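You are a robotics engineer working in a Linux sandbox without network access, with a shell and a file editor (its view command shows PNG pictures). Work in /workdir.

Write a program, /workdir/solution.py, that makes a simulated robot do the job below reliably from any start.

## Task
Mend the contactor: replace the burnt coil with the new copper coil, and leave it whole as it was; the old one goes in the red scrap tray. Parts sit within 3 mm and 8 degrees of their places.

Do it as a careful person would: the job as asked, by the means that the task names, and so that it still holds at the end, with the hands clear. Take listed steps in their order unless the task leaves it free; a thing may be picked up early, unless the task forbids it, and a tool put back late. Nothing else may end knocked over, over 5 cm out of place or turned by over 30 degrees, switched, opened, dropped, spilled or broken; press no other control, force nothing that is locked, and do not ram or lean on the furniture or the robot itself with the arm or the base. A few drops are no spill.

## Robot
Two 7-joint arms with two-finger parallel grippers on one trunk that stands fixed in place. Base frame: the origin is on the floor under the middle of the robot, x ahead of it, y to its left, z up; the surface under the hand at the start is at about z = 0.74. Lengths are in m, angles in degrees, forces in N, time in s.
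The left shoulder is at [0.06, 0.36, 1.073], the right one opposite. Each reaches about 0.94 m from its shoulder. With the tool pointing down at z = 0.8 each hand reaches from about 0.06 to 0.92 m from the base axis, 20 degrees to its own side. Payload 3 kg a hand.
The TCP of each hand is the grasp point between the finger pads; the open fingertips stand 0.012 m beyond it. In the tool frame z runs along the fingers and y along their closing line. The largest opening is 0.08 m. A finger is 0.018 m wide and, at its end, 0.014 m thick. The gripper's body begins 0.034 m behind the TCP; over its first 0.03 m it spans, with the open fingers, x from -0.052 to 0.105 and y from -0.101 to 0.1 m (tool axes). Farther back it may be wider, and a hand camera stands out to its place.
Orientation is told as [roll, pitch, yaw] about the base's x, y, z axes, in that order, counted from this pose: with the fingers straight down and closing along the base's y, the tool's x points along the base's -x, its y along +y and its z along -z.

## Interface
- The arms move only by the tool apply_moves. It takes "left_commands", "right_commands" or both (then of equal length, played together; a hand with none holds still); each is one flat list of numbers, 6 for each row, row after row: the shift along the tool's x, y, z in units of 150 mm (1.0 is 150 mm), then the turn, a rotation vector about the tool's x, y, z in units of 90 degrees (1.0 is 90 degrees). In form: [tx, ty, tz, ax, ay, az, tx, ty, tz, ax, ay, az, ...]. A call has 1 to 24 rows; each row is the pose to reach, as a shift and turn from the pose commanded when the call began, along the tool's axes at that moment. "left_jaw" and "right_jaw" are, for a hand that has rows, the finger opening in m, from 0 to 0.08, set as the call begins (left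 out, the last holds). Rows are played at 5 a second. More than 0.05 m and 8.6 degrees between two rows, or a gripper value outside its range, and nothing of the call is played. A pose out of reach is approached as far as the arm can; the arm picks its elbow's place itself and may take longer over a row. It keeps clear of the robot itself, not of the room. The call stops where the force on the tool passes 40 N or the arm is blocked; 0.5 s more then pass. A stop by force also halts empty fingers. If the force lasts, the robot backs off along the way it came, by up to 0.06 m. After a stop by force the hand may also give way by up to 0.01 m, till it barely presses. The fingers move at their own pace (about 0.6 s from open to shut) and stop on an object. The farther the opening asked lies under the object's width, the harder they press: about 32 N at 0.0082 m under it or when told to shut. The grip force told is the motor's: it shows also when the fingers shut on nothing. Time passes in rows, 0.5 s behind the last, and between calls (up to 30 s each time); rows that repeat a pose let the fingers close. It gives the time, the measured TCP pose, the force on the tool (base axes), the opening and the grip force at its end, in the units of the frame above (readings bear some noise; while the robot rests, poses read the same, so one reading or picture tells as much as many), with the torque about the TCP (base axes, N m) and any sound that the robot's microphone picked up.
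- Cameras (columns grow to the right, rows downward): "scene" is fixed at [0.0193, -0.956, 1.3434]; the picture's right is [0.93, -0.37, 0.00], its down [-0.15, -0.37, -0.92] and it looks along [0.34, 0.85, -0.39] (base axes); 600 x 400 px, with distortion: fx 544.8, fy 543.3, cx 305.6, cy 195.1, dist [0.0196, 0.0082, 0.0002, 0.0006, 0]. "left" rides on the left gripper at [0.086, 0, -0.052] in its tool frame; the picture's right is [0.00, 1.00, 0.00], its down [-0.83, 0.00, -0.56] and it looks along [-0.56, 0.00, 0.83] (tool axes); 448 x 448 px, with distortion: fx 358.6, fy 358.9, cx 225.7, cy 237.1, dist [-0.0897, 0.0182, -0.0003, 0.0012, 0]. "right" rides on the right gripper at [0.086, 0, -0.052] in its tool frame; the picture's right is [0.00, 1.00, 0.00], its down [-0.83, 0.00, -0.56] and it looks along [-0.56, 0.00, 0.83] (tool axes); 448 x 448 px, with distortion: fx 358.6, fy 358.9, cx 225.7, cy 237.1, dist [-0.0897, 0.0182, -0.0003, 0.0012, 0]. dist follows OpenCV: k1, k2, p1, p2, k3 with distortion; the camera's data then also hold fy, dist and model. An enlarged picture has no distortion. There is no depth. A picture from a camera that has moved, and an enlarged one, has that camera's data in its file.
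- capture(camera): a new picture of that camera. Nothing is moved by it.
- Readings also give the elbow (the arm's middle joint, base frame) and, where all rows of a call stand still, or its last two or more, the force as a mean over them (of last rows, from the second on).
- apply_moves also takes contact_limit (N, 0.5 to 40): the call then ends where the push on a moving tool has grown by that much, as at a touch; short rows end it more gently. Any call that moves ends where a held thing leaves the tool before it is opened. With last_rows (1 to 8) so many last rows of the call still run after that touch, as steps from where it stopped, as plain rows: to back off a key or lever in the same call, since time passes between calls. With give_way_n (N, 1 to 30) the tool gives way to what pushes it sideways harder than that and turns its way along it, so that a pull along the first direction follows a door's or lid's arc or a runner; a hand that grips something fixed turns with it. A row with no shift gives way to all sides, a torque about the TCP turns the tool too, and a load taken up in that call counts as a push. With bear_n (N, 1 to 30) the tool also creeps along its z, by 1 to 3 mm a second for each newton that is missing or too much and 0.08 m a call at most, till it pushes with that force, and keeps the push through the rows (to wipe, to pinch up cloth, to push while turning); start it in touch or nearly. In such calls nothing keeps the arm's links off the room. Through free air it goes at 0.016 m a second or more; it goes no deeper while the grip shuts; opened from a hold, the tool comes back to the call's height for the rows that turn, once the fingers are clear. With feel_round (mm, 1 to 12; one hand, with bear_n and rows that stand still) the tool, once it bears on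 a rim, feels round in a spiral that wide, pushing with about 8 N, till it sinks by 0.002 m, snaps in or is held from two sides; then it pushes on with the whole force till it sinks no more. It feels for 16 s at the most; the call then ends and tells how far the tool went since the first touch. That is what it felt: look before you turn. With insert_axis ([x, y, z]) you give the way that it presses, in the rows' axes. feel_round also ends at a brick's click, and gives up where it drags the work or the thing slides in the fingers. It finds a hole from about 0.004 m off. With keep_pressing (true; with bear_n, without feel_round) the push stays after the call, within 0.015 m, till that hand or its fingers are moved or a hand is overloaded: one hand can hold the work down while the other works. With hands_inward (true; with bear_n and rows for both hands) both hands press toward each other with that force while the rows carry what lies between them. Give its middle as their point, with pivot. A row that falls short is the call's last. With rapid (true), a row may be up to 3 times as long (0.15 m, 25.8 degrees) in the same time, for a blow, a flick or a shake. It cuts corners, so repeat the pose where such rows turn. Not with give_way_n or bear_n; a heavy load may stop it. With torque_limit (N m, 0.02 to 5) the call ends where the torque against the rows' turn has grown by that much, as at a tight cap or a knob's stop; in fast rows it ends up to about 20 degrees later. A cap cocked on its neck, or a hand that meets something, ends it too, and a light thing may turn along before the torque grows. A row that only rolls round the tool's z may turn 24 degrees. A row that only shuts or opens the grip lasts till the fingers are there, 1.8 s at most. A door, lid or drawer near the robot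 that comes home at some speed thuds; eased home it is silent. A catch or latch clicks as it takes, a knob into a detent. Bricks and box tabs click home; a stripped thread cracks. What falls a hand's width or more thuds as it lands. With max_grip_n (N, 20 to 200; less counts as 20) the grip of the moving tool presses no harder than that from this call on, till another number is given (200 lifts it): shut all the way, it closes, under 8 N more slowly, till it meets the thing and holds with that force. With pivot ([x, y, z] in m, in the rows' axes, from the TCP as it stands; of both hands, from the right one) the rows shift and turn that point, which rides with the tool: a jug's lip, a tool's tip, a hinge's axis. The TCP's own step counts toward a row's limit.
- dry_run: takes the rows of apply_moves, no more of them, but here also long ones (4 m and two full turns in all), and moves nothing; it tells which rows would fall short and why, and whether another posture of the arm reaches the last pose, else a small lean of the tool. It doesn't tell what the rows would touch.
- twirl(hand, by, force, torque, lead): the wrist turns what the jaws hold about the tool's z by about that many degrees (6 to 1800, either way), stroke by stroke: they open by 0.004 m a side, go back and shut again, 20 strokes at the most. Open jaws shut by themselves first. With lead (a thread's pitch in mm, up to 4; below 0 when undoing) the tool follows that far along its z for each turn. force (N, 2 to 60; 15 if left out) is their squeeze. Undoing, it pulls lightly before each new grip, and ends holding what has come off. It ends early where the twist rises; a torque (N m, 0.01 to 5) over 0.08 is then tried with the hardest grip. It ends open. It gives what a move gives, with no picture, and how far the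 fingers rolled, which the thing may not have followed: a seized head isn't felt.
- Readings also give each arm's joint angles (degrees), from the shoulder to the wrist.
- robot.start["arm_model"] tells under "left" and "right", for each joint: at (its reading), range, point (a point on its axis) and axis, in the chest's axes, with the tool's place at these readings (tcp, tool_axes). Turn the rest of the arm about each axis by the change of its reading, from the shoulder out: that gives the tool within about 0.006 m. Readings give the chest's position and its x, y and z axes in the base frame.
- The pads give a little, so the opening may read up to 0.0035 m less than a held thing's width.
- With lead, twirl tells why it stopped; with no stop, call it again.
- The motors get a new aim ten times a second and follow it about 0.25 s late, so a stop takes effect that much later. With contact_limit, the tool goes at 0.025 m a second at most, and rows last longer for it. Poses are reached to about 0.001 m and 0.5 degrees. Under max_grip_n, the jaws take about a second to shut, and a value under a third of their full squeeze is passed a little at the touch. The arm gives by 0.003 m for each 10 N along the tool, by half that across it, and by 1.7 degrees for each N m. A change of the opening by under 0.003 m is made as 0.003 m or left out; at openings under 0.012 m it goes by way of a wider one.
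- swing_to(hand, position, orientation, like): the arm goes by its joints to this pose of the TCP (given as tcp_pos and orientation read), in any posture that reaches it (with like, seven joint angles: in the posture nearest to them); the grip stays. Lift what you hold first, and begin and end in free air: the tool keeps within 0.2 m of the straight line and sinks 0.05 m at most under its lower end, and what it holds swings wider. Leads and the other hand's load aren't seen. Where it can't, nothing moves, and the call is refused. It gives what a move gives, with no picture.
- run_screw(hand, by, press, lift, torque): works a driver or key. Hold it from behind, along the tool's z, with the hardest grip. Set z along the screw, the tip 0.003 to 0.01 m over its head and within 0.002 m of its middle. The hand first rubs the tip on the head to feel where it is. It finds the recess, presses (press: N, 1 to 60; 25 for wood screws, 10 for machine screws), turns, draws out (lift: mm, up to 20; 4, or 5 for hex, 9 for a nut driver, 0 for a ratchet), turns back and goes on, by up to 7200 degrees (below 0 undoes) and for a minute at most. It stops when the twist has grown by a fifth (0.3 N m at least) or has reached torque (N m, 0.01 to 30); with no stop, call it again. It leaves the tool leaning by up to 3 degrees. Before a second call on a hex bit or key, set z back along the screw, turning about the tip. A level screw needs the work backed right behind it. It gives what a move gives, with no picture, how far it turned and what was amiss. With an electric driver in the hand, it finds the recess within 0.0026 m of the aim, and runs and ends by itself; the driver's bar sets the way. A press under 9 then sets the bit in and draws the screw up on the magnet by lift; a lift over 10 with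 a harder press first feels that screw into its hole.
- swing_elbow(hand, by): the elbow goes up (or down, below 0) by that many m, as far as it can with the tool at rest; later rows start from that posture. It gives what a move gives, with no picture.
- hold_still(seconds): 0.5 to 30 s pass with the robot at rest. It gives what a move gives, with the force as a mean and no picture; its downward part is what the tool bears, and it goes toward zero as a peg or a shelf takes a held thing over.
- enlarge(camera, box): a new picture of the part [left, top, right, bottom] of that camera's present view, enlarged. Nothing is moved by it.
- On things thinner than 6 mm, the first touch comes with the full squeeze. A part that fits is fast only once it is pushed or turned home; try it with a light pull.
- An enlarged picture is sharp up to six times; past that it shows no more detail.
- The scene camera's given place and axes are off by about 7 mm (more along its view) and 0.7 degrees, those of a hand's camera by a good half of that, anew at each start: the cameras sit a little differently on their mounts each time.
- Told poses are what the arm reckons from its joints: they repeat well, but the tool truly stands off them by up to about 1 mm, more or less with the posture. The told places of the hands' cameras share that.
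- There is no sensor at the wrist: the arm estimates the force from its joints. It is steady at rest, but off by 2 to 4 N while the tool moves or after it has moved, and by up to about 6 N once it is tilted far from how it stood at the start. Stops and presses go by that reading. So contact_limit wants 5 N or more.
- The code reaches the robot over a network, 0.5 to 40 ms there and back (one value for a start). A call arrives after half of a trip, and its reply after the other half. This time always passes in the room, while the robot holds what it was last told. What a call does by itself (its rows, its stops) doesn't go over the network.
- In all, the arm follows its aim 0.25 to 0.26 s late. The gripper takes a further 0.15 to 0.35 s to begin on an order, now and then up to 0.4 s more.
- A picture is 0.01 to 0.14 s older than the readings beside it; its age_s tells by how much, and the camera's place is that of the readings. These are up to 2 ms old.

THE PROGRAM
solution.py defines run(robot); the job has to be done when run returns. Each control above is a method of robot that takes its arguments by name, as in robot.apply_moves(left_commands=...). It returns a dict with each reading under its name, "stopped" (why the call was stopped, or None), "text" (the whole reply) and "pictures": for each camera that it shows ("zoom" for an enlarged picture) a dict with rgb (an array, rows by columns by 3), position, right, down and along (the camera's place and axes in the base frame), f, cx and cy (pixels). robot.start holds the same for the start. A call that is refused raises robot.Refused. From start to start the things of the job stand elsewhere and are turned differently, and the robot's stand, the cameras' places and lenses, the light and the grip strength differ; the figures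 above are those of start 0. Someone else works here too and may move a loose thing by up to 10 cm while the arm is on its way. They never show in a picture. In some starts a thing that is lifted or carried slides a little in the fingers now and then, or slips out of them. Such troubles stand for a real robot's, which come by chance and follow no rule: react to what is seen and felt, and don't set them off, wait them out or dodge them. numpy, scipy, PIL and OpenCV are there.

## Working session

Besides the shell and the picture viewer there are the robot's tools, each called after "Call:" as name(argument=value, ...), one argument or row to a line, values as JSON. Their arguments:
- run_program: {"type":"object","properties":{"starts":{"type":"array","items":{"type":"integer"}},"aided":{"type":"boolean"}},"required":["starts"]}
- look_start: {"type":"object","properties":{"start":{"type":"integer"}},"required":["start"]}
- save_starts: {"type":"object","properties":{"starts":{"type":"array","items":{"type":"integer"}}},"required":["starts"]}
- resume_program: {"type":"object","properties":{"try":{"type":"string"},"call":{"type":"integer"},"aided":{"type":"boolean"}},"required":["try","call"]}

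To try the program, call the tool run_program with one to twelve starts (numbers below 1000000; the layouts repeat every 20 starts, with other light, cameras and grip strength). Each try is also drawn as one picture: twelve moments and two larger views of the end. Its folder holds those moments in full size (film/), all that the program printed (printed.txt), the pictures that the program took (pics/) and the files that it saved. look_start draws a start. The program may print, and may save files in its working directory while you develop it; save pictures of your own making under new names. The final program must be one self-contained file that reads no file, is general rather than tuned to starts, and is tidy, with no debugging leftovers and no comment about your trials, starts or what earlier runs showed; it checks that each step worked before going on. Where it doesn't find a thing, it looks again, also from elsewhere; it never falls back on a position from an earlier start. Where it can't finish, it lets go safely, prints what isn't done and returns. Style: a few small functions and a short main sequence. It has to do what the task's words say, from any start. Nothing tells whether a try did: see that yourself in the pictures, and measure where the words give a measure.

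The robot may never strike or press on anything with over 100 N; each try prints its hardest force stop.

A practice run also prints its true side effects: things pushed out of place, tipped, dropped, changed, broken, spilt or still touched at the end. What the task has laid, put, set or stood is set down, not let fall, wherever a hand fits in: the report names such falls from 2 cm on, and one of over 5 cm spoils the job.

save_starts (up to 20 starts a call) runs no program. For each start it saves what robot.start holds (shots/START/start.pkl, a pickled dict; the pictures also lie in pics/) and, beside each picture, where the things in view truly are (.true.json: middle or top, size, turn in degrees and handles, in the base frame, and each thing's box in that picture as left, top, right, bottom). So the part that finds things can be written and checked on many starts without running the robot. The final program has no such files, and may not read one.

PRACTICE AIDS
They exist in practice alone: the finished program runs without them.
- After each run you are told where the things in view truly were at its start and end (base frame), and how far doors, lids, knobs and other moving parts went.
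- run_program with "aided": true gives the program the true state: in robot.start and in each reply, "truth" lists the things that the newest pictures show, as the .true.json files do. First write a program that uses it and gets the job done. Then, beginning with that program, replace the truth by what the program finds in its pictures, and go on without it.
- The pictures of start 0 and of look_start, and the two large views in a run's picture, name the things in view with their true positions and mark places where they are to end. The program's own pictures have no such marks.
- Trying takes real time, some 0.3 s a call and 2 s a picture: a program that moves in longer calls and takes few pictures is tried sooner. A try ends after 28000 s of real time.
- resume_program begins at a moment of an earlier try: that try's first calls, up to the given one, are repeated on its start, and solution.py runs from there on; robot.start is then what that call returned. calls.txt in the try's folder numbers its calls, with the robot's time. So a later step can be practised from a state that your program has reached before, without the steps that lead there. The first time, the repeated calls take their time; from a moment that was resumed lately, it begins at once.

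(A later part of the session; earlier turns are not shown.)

```bash
cd /workdir && ls runs/033_start205/pics | head -4; for d in runs/033_*; do echo -n "$(ls $d/pics/*.png $d/pics/*.jpg 2>/dev/null| wc -l) "; done; echo; cat runs/033_start205/printed.txt; head -3 runs/033_start205/calls.txt | cut -c1-200; cat > inner.py <<'E'
import glob,sys,cv2,numpy as np
rows=[]
for r in sorted(sum([glob.glob(f'runs/{a}*') for a in sys.argv[1:]],[])):
    fs=sorted(f for f in glob.glob(r+'/pics/*') if 'zoom' in f and not f.endswith('json'))
    ims=[cv2.resize(cv2.imread(fs[k])[::-1,::-1][60:380,64:384],(160,160),interpolation=cv2.INTER_AREA) for k in (-19,-15,-11,-7)]
    cv2.putText(ims[0],r.split('start')[1],(2,12),0,0.45,(0,255,255),1); rows.append(np.hstack(ims))
rows+=[np.zeros_like(rows[0])]*(len(rows)%2)
cv2.imwrite('pics/m.png',np.vstack([np.hstack(rows[i:i+2]) for i in range(0,len(rows),2)]))
E
python inner.py 033
```

```text
000_left.json
000_left.png
000_right.json
000_right.png
56 67 57 56 56 68 56 64 56 61 
Trying again: the carrier is not where it was.
Trying again: the carrier stops 13 mm over its place.
The contactor is mended and the burnt coil is in the scrap tray.
1 3.1 s apply_moves
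2 5.0 s apply_moves
3 5.0 s enlarge
```

View /workdir/pics/m.png

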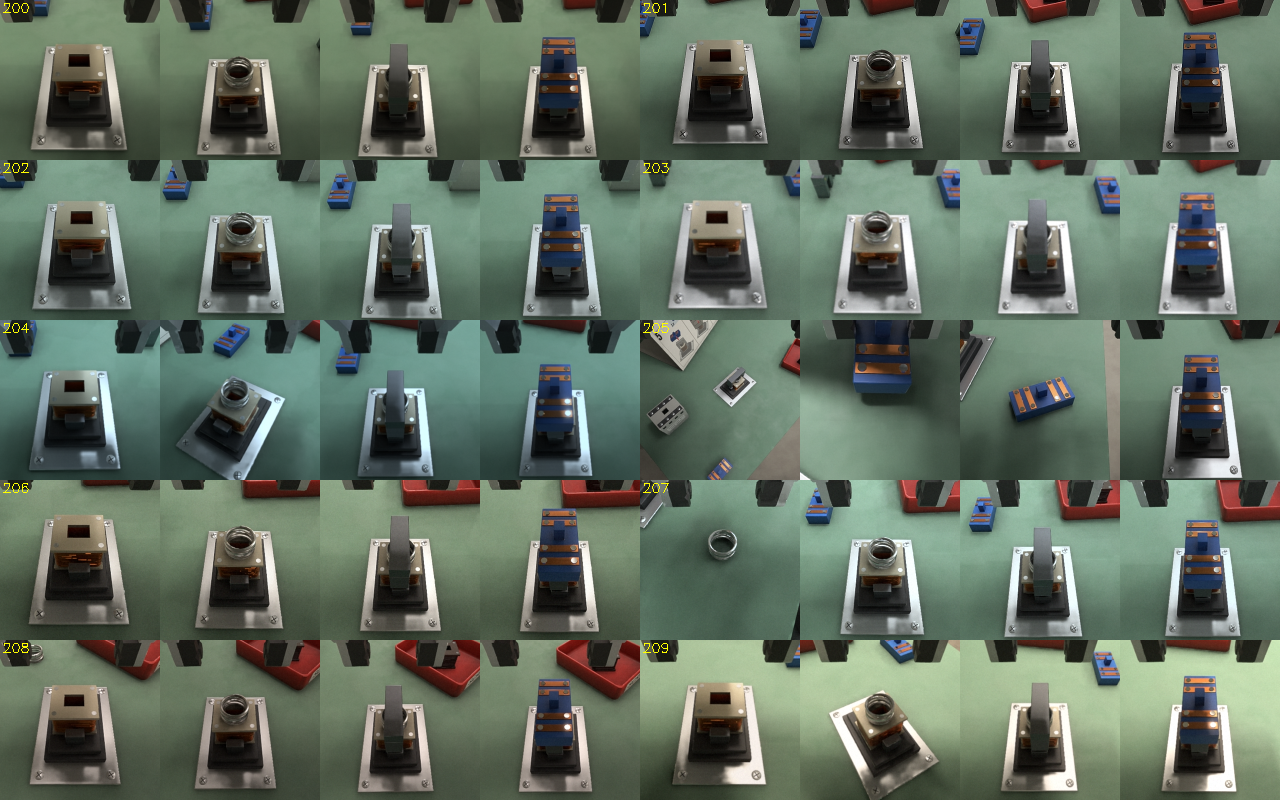

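```bash
cd /workdir && cat > seq.py <<'E'
import glob,sys,cv2,numpy as np
ims=[]
for spec in sys.argv[1:]:
    r,a,b=spec.split(':'); r=glob.glob(f'runs/{r}*')[0]
    fs=sorted(f for f in glob.glob(r+'/pics/*') if 'zoom' in f and not f.endswith('json'))
    for f in fs[int(a):int(b) or None]:
        im=cv2.resize(cv2.imread(f)[::-1,::-1],(160,160),interpolation=cv2.INTER_AREA); cv2.putText(im,r.split('start')[1]+' '+f.split('/')[-1][:3],(2,12),0,0.45,(0,255,255),1); ims.append(im)
ims+=[np.zeros_like(ims[0])]*(-len(ims)%8)
cv2.imwrite('pics/m.png',np.vstack([np.hstack(ims[i:i+8]) for i in range(0,len(ims),8)]))
E
python seq.py 033_start205:-31:-7 033_start207:-28:-12
```

```text
(no output)
```

View /workdir/pics/m.png

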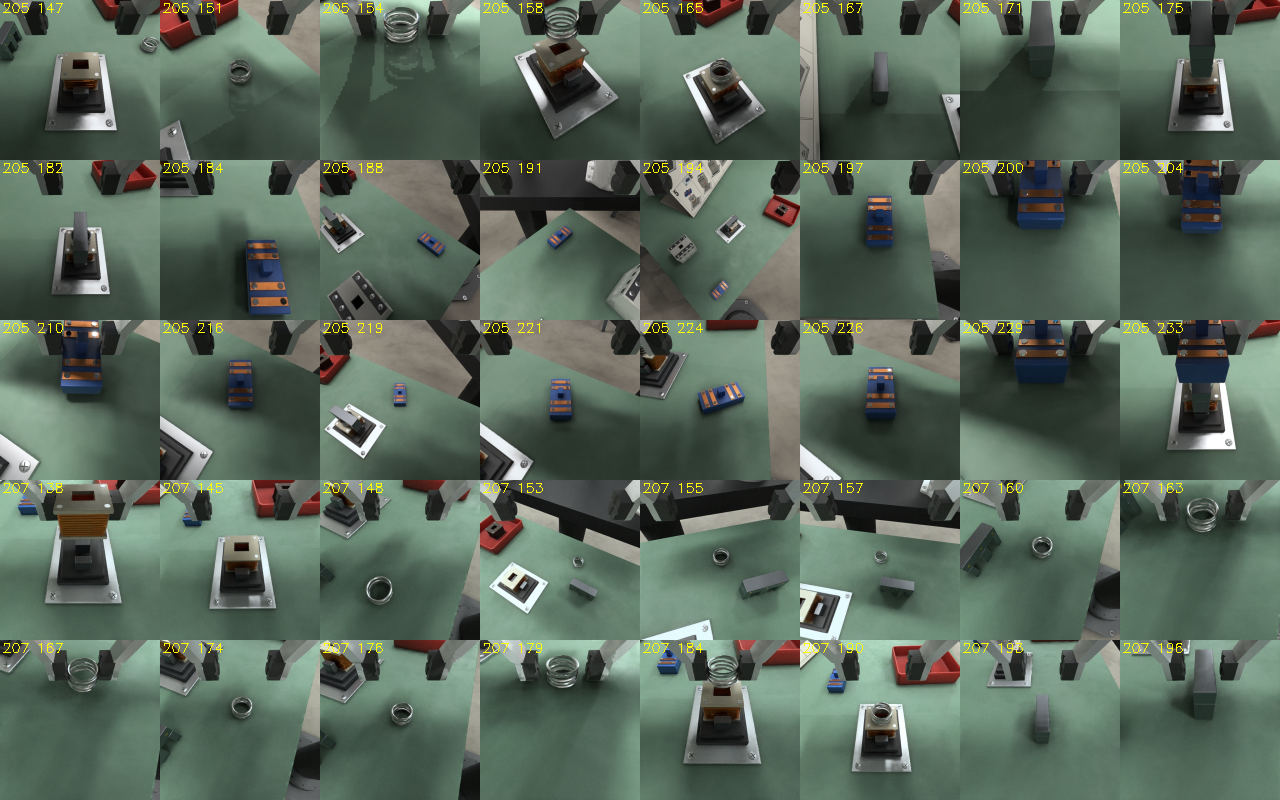

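Call:
run_program(
  starts=[310,311,312,313,314,315,316,317,318,319],
  aided=false,
)

```text
start 310: the program ran to its end; ended at 310 s after 190 calls; force stops 0; side effects: none; picture: runs/034_start310/film.png
truly, at the start (base frame, m): copper coil middle [0.564, -0.164, 0.754], turned 163.0 degrees; blue contact carrier middle [0.54, 0.03, 0.821], turned -90.0 degrees; contactor hood middle [0.54, 0.03, 0.792], turned -90.0 degrees; red scrap tray top [0.455, -0.169, 0.744], turned 86.0 degrees; red scrap tray middle [0.455, -0.169, 0.755], turned 86.0 degrees; leaflet middle [0.83, -0.083, 0.873], turned -102.0 degrees
truly, at the end (base frame, m): blue contact carrier middle [0.54, 0.03, 0.821], turned -90.0 degrees; contactor hood middle [0.54, 0.03, 0.792], turned -90.0 degrees; burnt coil middle [0.454, -0.169, 0.758], turned -90.0 degrees; red scrap tray top [0.455, -0.169, 0.744], turned 86.0 degrees; red scrap tray middle [0.455, -0.169, 0.755], turned 86.0 degrees; leaflet middle [0.83, -0.083, 0.873], turned -102.0 degrees
The contactor is mended and the burnt coil is in the scrap tray.

start 311: the program ran to its end; ended at 380 s after 227 calls; force stops 0; side effects: none; picture: runs/034_start311/film.png
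truly, at the start (base frame, m): copper coil middle [0.383, 0.127, 0.754], turned -22.0 degrees; blue contact carrier middle [0.49, 0.13, 0.821], turned -90.0 degrees; contactor hood middle [0.49, 0.13, 0.792], turned -90.0 degrees; red scrap tray top [0.539, -0.047, 0.744], turned -148.0 degrees; red scrap tray middle [0.539, -0.047, 0.755], turned -148.0 degrees; leaflet middle [0.806, 0.177, 0.873], turned -100.0 degrees
truly, at the end (base frame, m): copper coil middle [0.49, 0.13, 0.773], turned 90.0 degrees; blue contact carrier middle [0.491, 0.13, 0.821], turned -90.0 degrees; contactor hood middle [0.49, 0.13, 0.792], turned -90.0 degrees; burnt coil middle [0.54, -0.047, 0.758], turned -90.0 degrees; red scrap tray top [0.539, -0.047, 0.744], turned -148.0 degrees; red scrap tray middle [0.539, -0.047, 0.755], turned -148.0 degrees; leaflet middle [0.806, 0.177, 0.873], turned -100.0 degrees
Trying again: the hood is not in the fingers.
The contactor is mended and the burnt coil is in the scrap tray.

start 312: the program ran to its end; ended at 419 s after 260 calls; force stops 0; side effects: none; picture: runs/034_start312/film.png
truly, at the start (base frame, m): copper coil middle [0.582, 0.014, 0.754], turned -150.0 degrees; blue contact carrier middle [0.49, 0.08, 0.821], turned -90.0 degrees; contactor hood middle [0.49, 0.08, 0.792], turned -90.0 degrees; red scrap tray top [0.459, -0.066, 0.744], turned -76.0 degrees; leaflet middle [0.765, 0.033, 0.873], turned -77.0 degrees; red scrap tray middle [0.459, -0.066, 0.755], turned -76.0 degrees
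truly, at the end (base frame, m): copper coil middle [0.49, 0.08, 0.773], turned -90.0 degrees; blue contact carrier middle [0.49, 0.081, 0.821], turned -90.0 degrees; contactor hood middle [0.49, 0.08, 0.792], turned -90.0 degrees; burnt coil middle [0.46, -0.065, 0.758], turned -90.0 degrees; red scrap tray top [0.459, -0.066, 0.744], turned -76.0 degrees; red scrap tray middle [0.459, -0.066, 0.755], turned -76.0 degrees; leaflet middle [0.765, 0.033, 0.873], turned -77.0 degrees
Trying again: the hood is not in the fingers.
The contactor is mended and the burnt coil is in the scrap tray.

start 313: the program ran to its end; ended at 361 s after 219 calls; force stops 0; side effects: none; picture: runs/034_start313/film.png
truly, at the start (base frame, m): copper coil middle [0.559, 0.185, 0.754], turned 23.0 degrees; blue contact carrier middle [0.49, 0.08, 0.821], turned -90.0 degrees; contactor hood middle [0.49, 0.08, 0.792], turned -90.0 degrees; red scrap tray top [0.45, -0.101, 0.744], turned -111.0 degrees; red scrap tray middle [0.45, -0.101, 0.755], turned -111.0 degrees; leaflet middle [0.793, -0.037, 0.873], turned -69.0 degrees
truly, at the end (base frame, m): copper coil middle [0.49, 0.081, 0.773], turned -90.0 degrees; blue contact carrier middle [0.491, 0.08, 0.821], turned -90.0 degrees; contactor hood middle [0.49, 0.08, 0.792], turned -90.0 degrees; burnt coil middle [0.449, -0.101, 0.758], turned -90.0 degrees; red scrap tray top [0.45, -0.101, 0.744], turned -111.0 degrees; red scrap tray middle [0.45, -0.101, 0.755], turned -111.0 degrees; leaflet middle [0.793, -0.037, 0.873], turned -69.0 degrees
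Trying again: the new coil is not in the fingers.
Trying again: the hood is not in the fingers.
The contactor is mended and the burnt coil is in the scrap tray.

start 314: the program ran to its end; ended at 303 s after 189 calls; force stops 0; side effects: none; picture: runs/034_start314/film.png
truly, at the start (base frame, m): copper coil middle [0.372, 0.033, 0.754], turned -166.0 degrees; blue contact carrier middle [0.44, 0.13, 0.821], turned -90.0 degrees; contactor hood middle [0.44, 0.13, 0.792], turned -90.0 degrees; red scrap tray top [0.464, -0.105, 0.744], turned 54.0 degrees; leaflet middle [0.764, 0.043, 0.873], turned -94.0 degrees; red scrap tray middle [0.464, -0.105, 0.755], turned 54.0 degrees
truly, at the end (base frame, m): blue contact carrier middle [0.44, 0.13, 0.821], turned -90.0 degrees; contactor hood middle [0.44, 0.13, 0.792], turned -90.0 degrees; burnt coil middle [0.463, -0.104, 0.758], turned -90.0 degrees; red scrap tray top [0.464, -0.105, 0.744], turned 54.0 degrees; red scrap tray middle [0.464, -0.105, 0.755], turned 54.0 degrees; leaflet middle [0.764, 0.043, 0.873], turned -94.0 degrees
The contactor is mended and the burnt coil is in the scrap tray.

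start 315: the program ran to its end; ended at 371 s after 227 calls; force stops 0; side effects: none; picture: runs/034_start315/film.png
truly, at the start (base frame, m): copper coil middle [0.367, 0.185, 0.754], turned -152.0 degrees; contactor hood middle [0.44, 0.08, 0.792], turned -90.0 degrees; red scrap tray middle [0.453, -0.081, 0.755], turned -124.0 degrees; leaflet middle [0.662, 0.098, 0.873], turned -89.0 degrees
truly, at the end (base frame, m): copper coil middle [0.44, 0.081, 0.773], turned -90.0 degrees; contactor hood middle [0.44, 0.08, 0.792], turned -90.0 degrees; burnt coil middle [0.454, -0.08, 0.762], turned 58.0 degrees; red scrap tray top [0.453, -0.081, 0.744], turned -124.0 degrees; red scrap tray middle [0.453, -0.081, 0.755], turned -124.0 degrees; leaflet middle [0.662, 0.098, 0.873], turned -89.0 degrees
Trying again: the burnt coil is not in the fingers.
The contactor is mended and the burnt coil is in the scrap tray.

start 316: the program ran to its end; ended at 308 s after 188 calls; force stops 0; side effects: none; picture: runs/034_start316/film.png
truly, at the start (base frame, m): copper coil middle [0.591, 0.061, 0.754], turned -28.0 degrees; blue contact carrier middle [0.49, 0.18, 0.821], turned -90.0 degrees; contactor hood middle [0.49, 0.18, 0.792], turned -90.0 degrees; red scrap tray top [0.396, 0.014, 0.744], turned 171.0 degrees; red scrap tray middle [0.396, 0.014, 0.755], turned 171.0 degrees; leaflet middle [0.807, 0.177, 0.873], turned -106.0 degrees
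truly, at the end (base frame, m): blue contact carrier middle [0.49, 0.181, 0.821], turned -90.0 degrees; contactor hood middle [0.49, 0.18, 0.792], turned -90.0 degrees; burnt coil middle [0.396, 0.014, 0.758], turned -90.0 degrees; red scrap tray top [0.397, 0.013, 0.744], turned 171.0 degrees; red scrap tray middle [0.397, 0.013, 0.755], turned 171.0 degrees
The contactor is mended and the burnt coil is in the scrap tray.

start 317: the program ran to its end; ended at 413 s after 258 calls; force stops 0; side effects: none; picture: runs/034_start317/film.png
truly, at the start (base frame, m): copper coil middle [0.497, 0.019, 0.754], turned 108.0 degrees; blue contact carrier middle [0.44, 0.13, 0.821], turned -90.0 degrees; contactor hood middle [0.44, 0.13, 0.792], turned -90.0 degrees; red scrap tray top [0.376, -0.085, 0.744], turned -112.0 degrees; leaflet middle [0.741, 0.131, 0.873], turned -73.0 degrees; red scrap tray middle [0.376, -0.085, 0.755], turned -112.0 degrees
truly, at the end (base frame, m): blue contact carrier middle [0.44, 0.131, 0.821], turned -90.0 degrees; contactor hood middle [0.44, 0.13, 0.792], turned -90.0 degrees; burnt coil middle [0.376, -0.084, 0.758], turned -89.0 degrees; red scrap tray top [0.376, -0.085, 0.744], turned -112.0 degrees; red scrap tray middle [0.376, -0.085, 0.755], turned -112.0 degrees; leaflet middle [0.741, 0.131, 0.873], turned -73.0 degrees
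Trying again: the hood is not in the fingers.
The contactor is mended and the burnt coil is in the scrap tray.

start 318: the program ran to its end; ended at 317 s after 188 calls; force stops 0; side effects: none; picture: runs/034_start318/film.png
truly, at the start (base frame, m): copper coil middle [0.554, 0.146, 0.754], turned 37.0 degrees; blue contact carrier middle [0.44, 0.13, 0.821], turned -90.0 degrees; contactor hood middle [0.44, 0.13, 0.792], turned -90.0 degrees; red scrap tray top [0.506, -0.011, 0.744], turned 16.0 degrees; red scrap tray middle [0.506, -0.011, 0.755], turned 16.0 degrees; leaflet middle [0.719, 0.187, 0.873], turned -88.0 degrees
truly, at the end (base frame, m): copper coil middle [0.441, 0.131, 0.773], turned 90.0 degrees; blue contact carrier middle [0.44, 0.131, 0.821], turned -90.0 degrees; contactor hood middle [0.44, 0.13, 0.792], turned -90.0 degrees; burnt coil middle [0.507, -0.01, 0.758], turned -89.0 degrees; red scrap tray top [0.506, -0.011, 0.744], turned 16.0 degrees; red scrap tray middle [0.506, -0.011, 0.755], turned 16.0 degrees; leaflet middle [0.719, 0.187, 0.873], turned -88.0 degrees
Trying again: the core is not in the fingers.
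The contactor is mended and the burnt coil is in the scrap tray.

start 319: the program ran to its end; ended at 308 s after 188 calls; force stops 0; side effects: none; picture: runs/034_start319/film.png
truly, at the start (base frame, m): copper coil middle [0.534, 0.239, 0.754], turned 86.0 degrees; blue contact carrier middle [0.54, 0.13, 0.821], turned -90.0 degrees; contactor hood middle [0.54, 0.13, 0.792], turned -90.0 degrees; red scrap tray top [0.47, -0.16, 0.744], turned -129.0 degrees; leaflet middle [0.761, 0.184, 0.873], turned -96.0 degrees; red scrap tray middle [0.47, -0.16, 0.755], turned -129.0 degrees
truly, at the end (base frame, m): copper coil middle [0.54, 0.13, 0.773], turned 90.0 degrees; blue contact carrier middle [0.54, 0.131, 0.821], turned -90.0 degrees; contactor hood middle [0.54, 0.13, 0.792], turned -90.0 degrees; burnt coil middle [0.469, -0.158, 0.758], turned -90.0 degrees; red scrap tray top [0.47, -0.16, 0.744], turned -129.0 degrees; red scrap tray middle [0.47, -0.16, 0.755], turned -129.0 degrees; leaflet middle [0.761, 0.184, 0.873], turned -96.0 degrees
The contactor is mended and the burnt coil is in the scrap tray.
```

```bash
cd /workdir && python inner.py 034 && cp pics/m.png pics/m1.png && python seq.py 034_start318:-21:-5 034_start312:-18:-2 034_start317:-18:-2
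```

```text
(no output)
```

View /workdir/pics/m1.png

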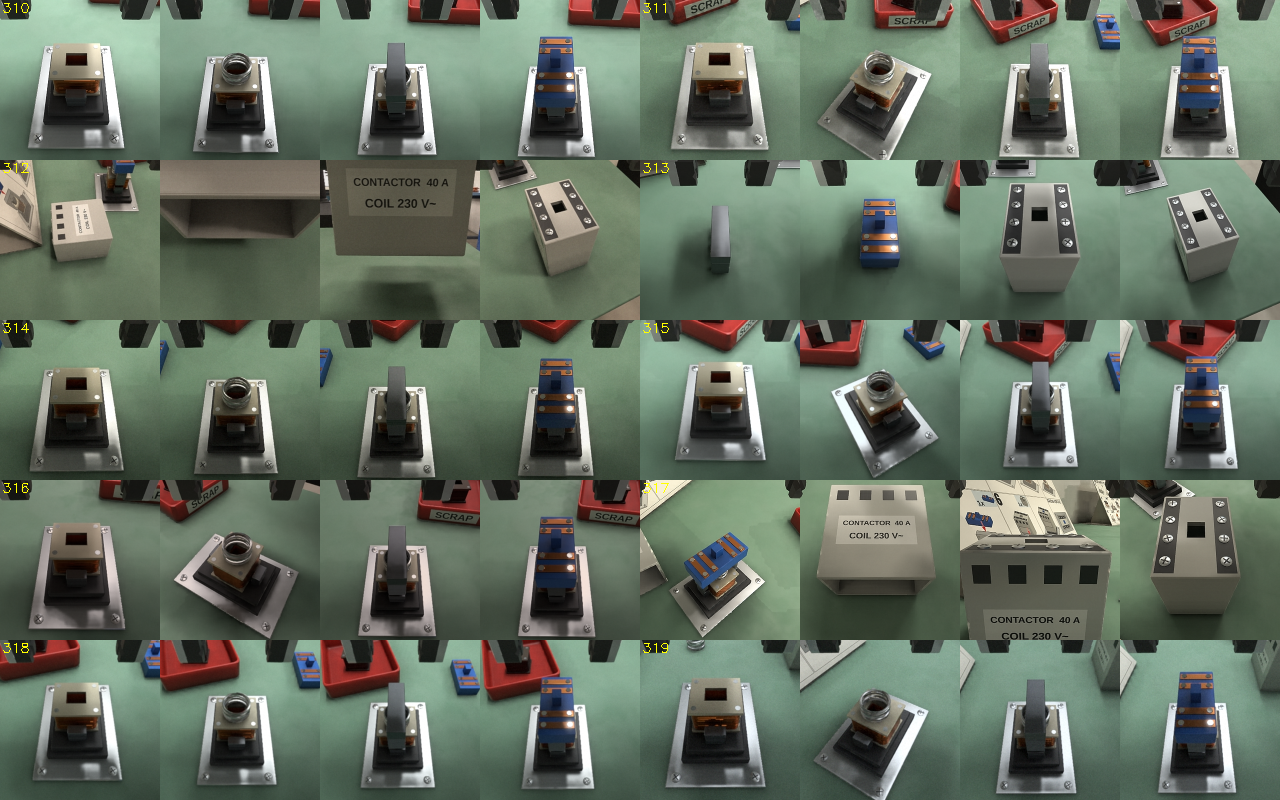

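View /workdir/pics/m.png

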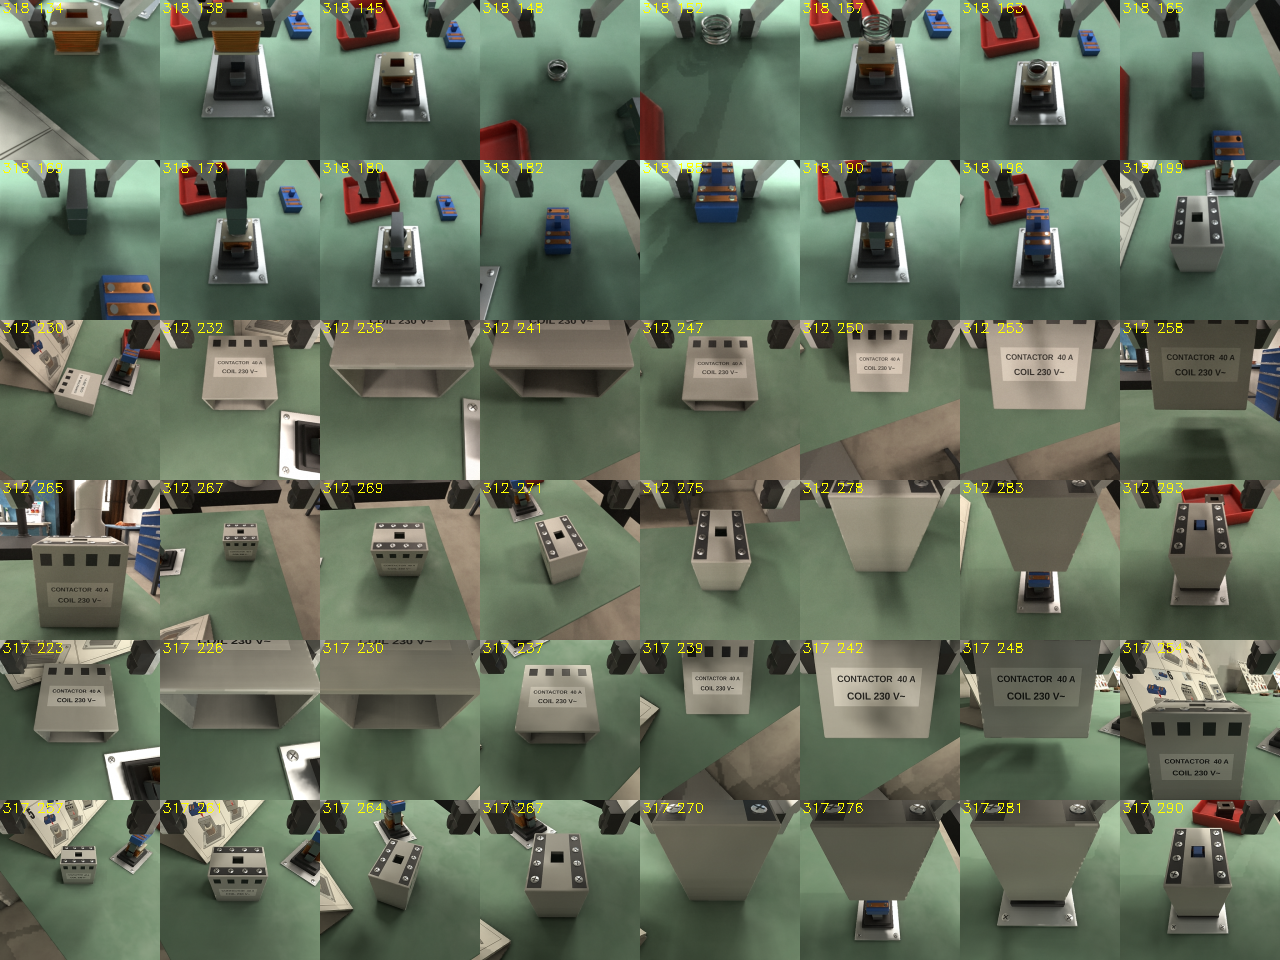

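```bash
cd /workdir && python seq.py 034_start312:-40:-24 034_start313:-26:-10 034_start317:-43:-27
```

```text
(no output)
```

View /workdir/pics/m.png

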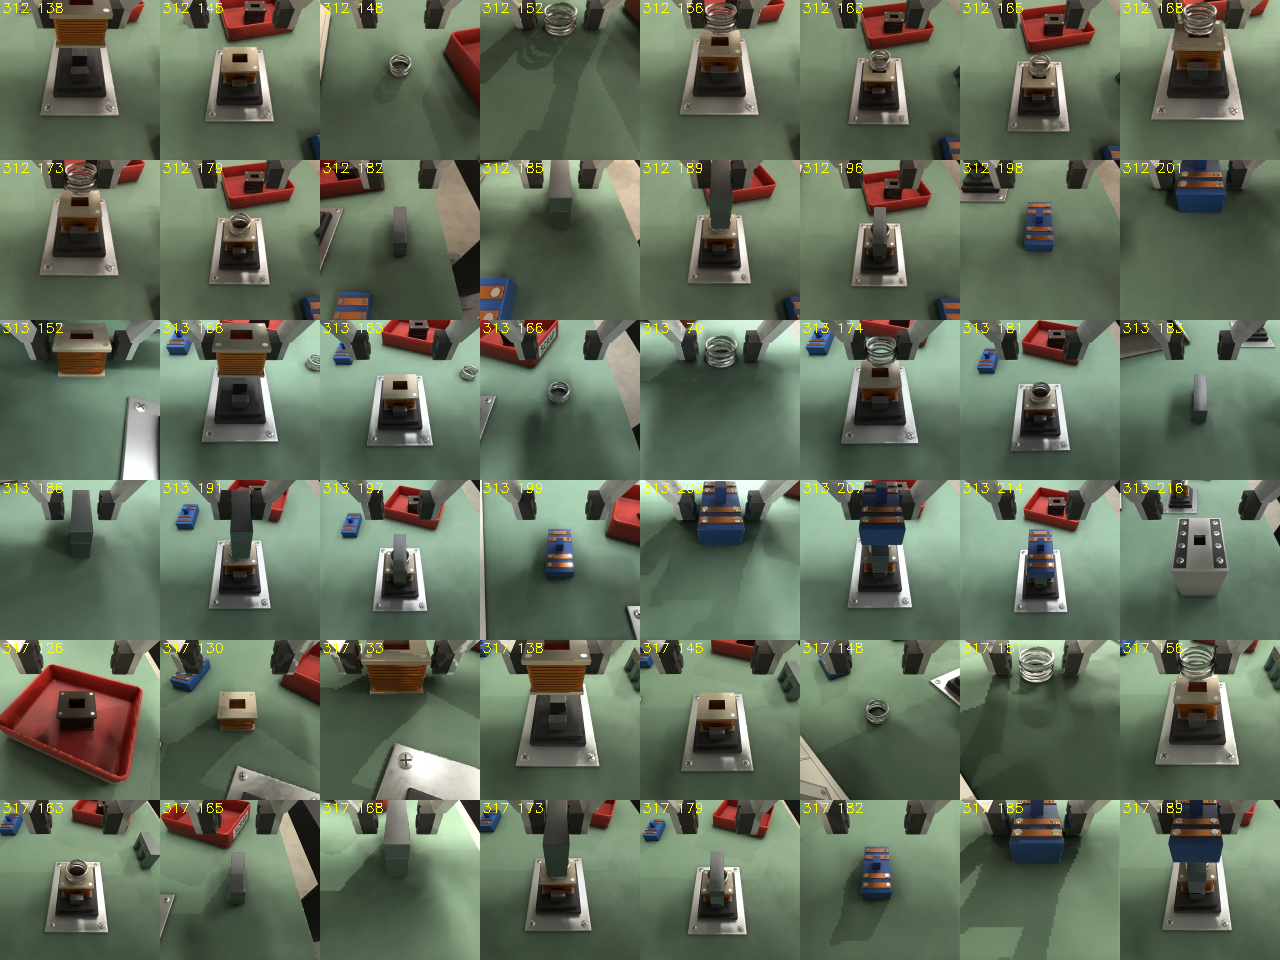

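```bash
cd /workdir && python3 -m py_compile solution.py && wc -l solution.py && ls -l --time-style=full-iso solution.py && echo "--- imports" && grep -nE "^(import|from) " solution.py && echo "--- file access / aids / leftovers" && (grep -nE "\bopen\(|np\.load|np\.save|imread|imwrite|pickle|\.save\(|truth|TODO|DEBUG|debug" solution.py || echo none) && echo "--- main" && sed -n '/^def run(/,$p' solution.py
```

```text
1498 solution.py
-rw-r--r-- 1 agent agent 74393 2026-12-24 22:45:13.644927196 +0000 solution.py
--- imports
10:import collections
11:import functools
12:import itertools
14:import cv2
15:import numpy as np
16:from numpy.linalg import inv, norm
17:from scipy import ndimage
18:from scipy.optimize import least_squares
19:from scipy.spatial.transform import Rotation
--- file access / aids / leftovers
none
--- main
def run(robot):
    job = Job(robot)
    try:
        park(Arm(robot, "right"))
        job.eye.get_bearings()
        job.work()
        print("The contactor is mended and the burnt coil is in the scrap tray.")
    except Exception as reason:
        print(f"Not finished: {reason}. Left to do: {job.left_to_do()}.")
    job.hand.withdraw()
```

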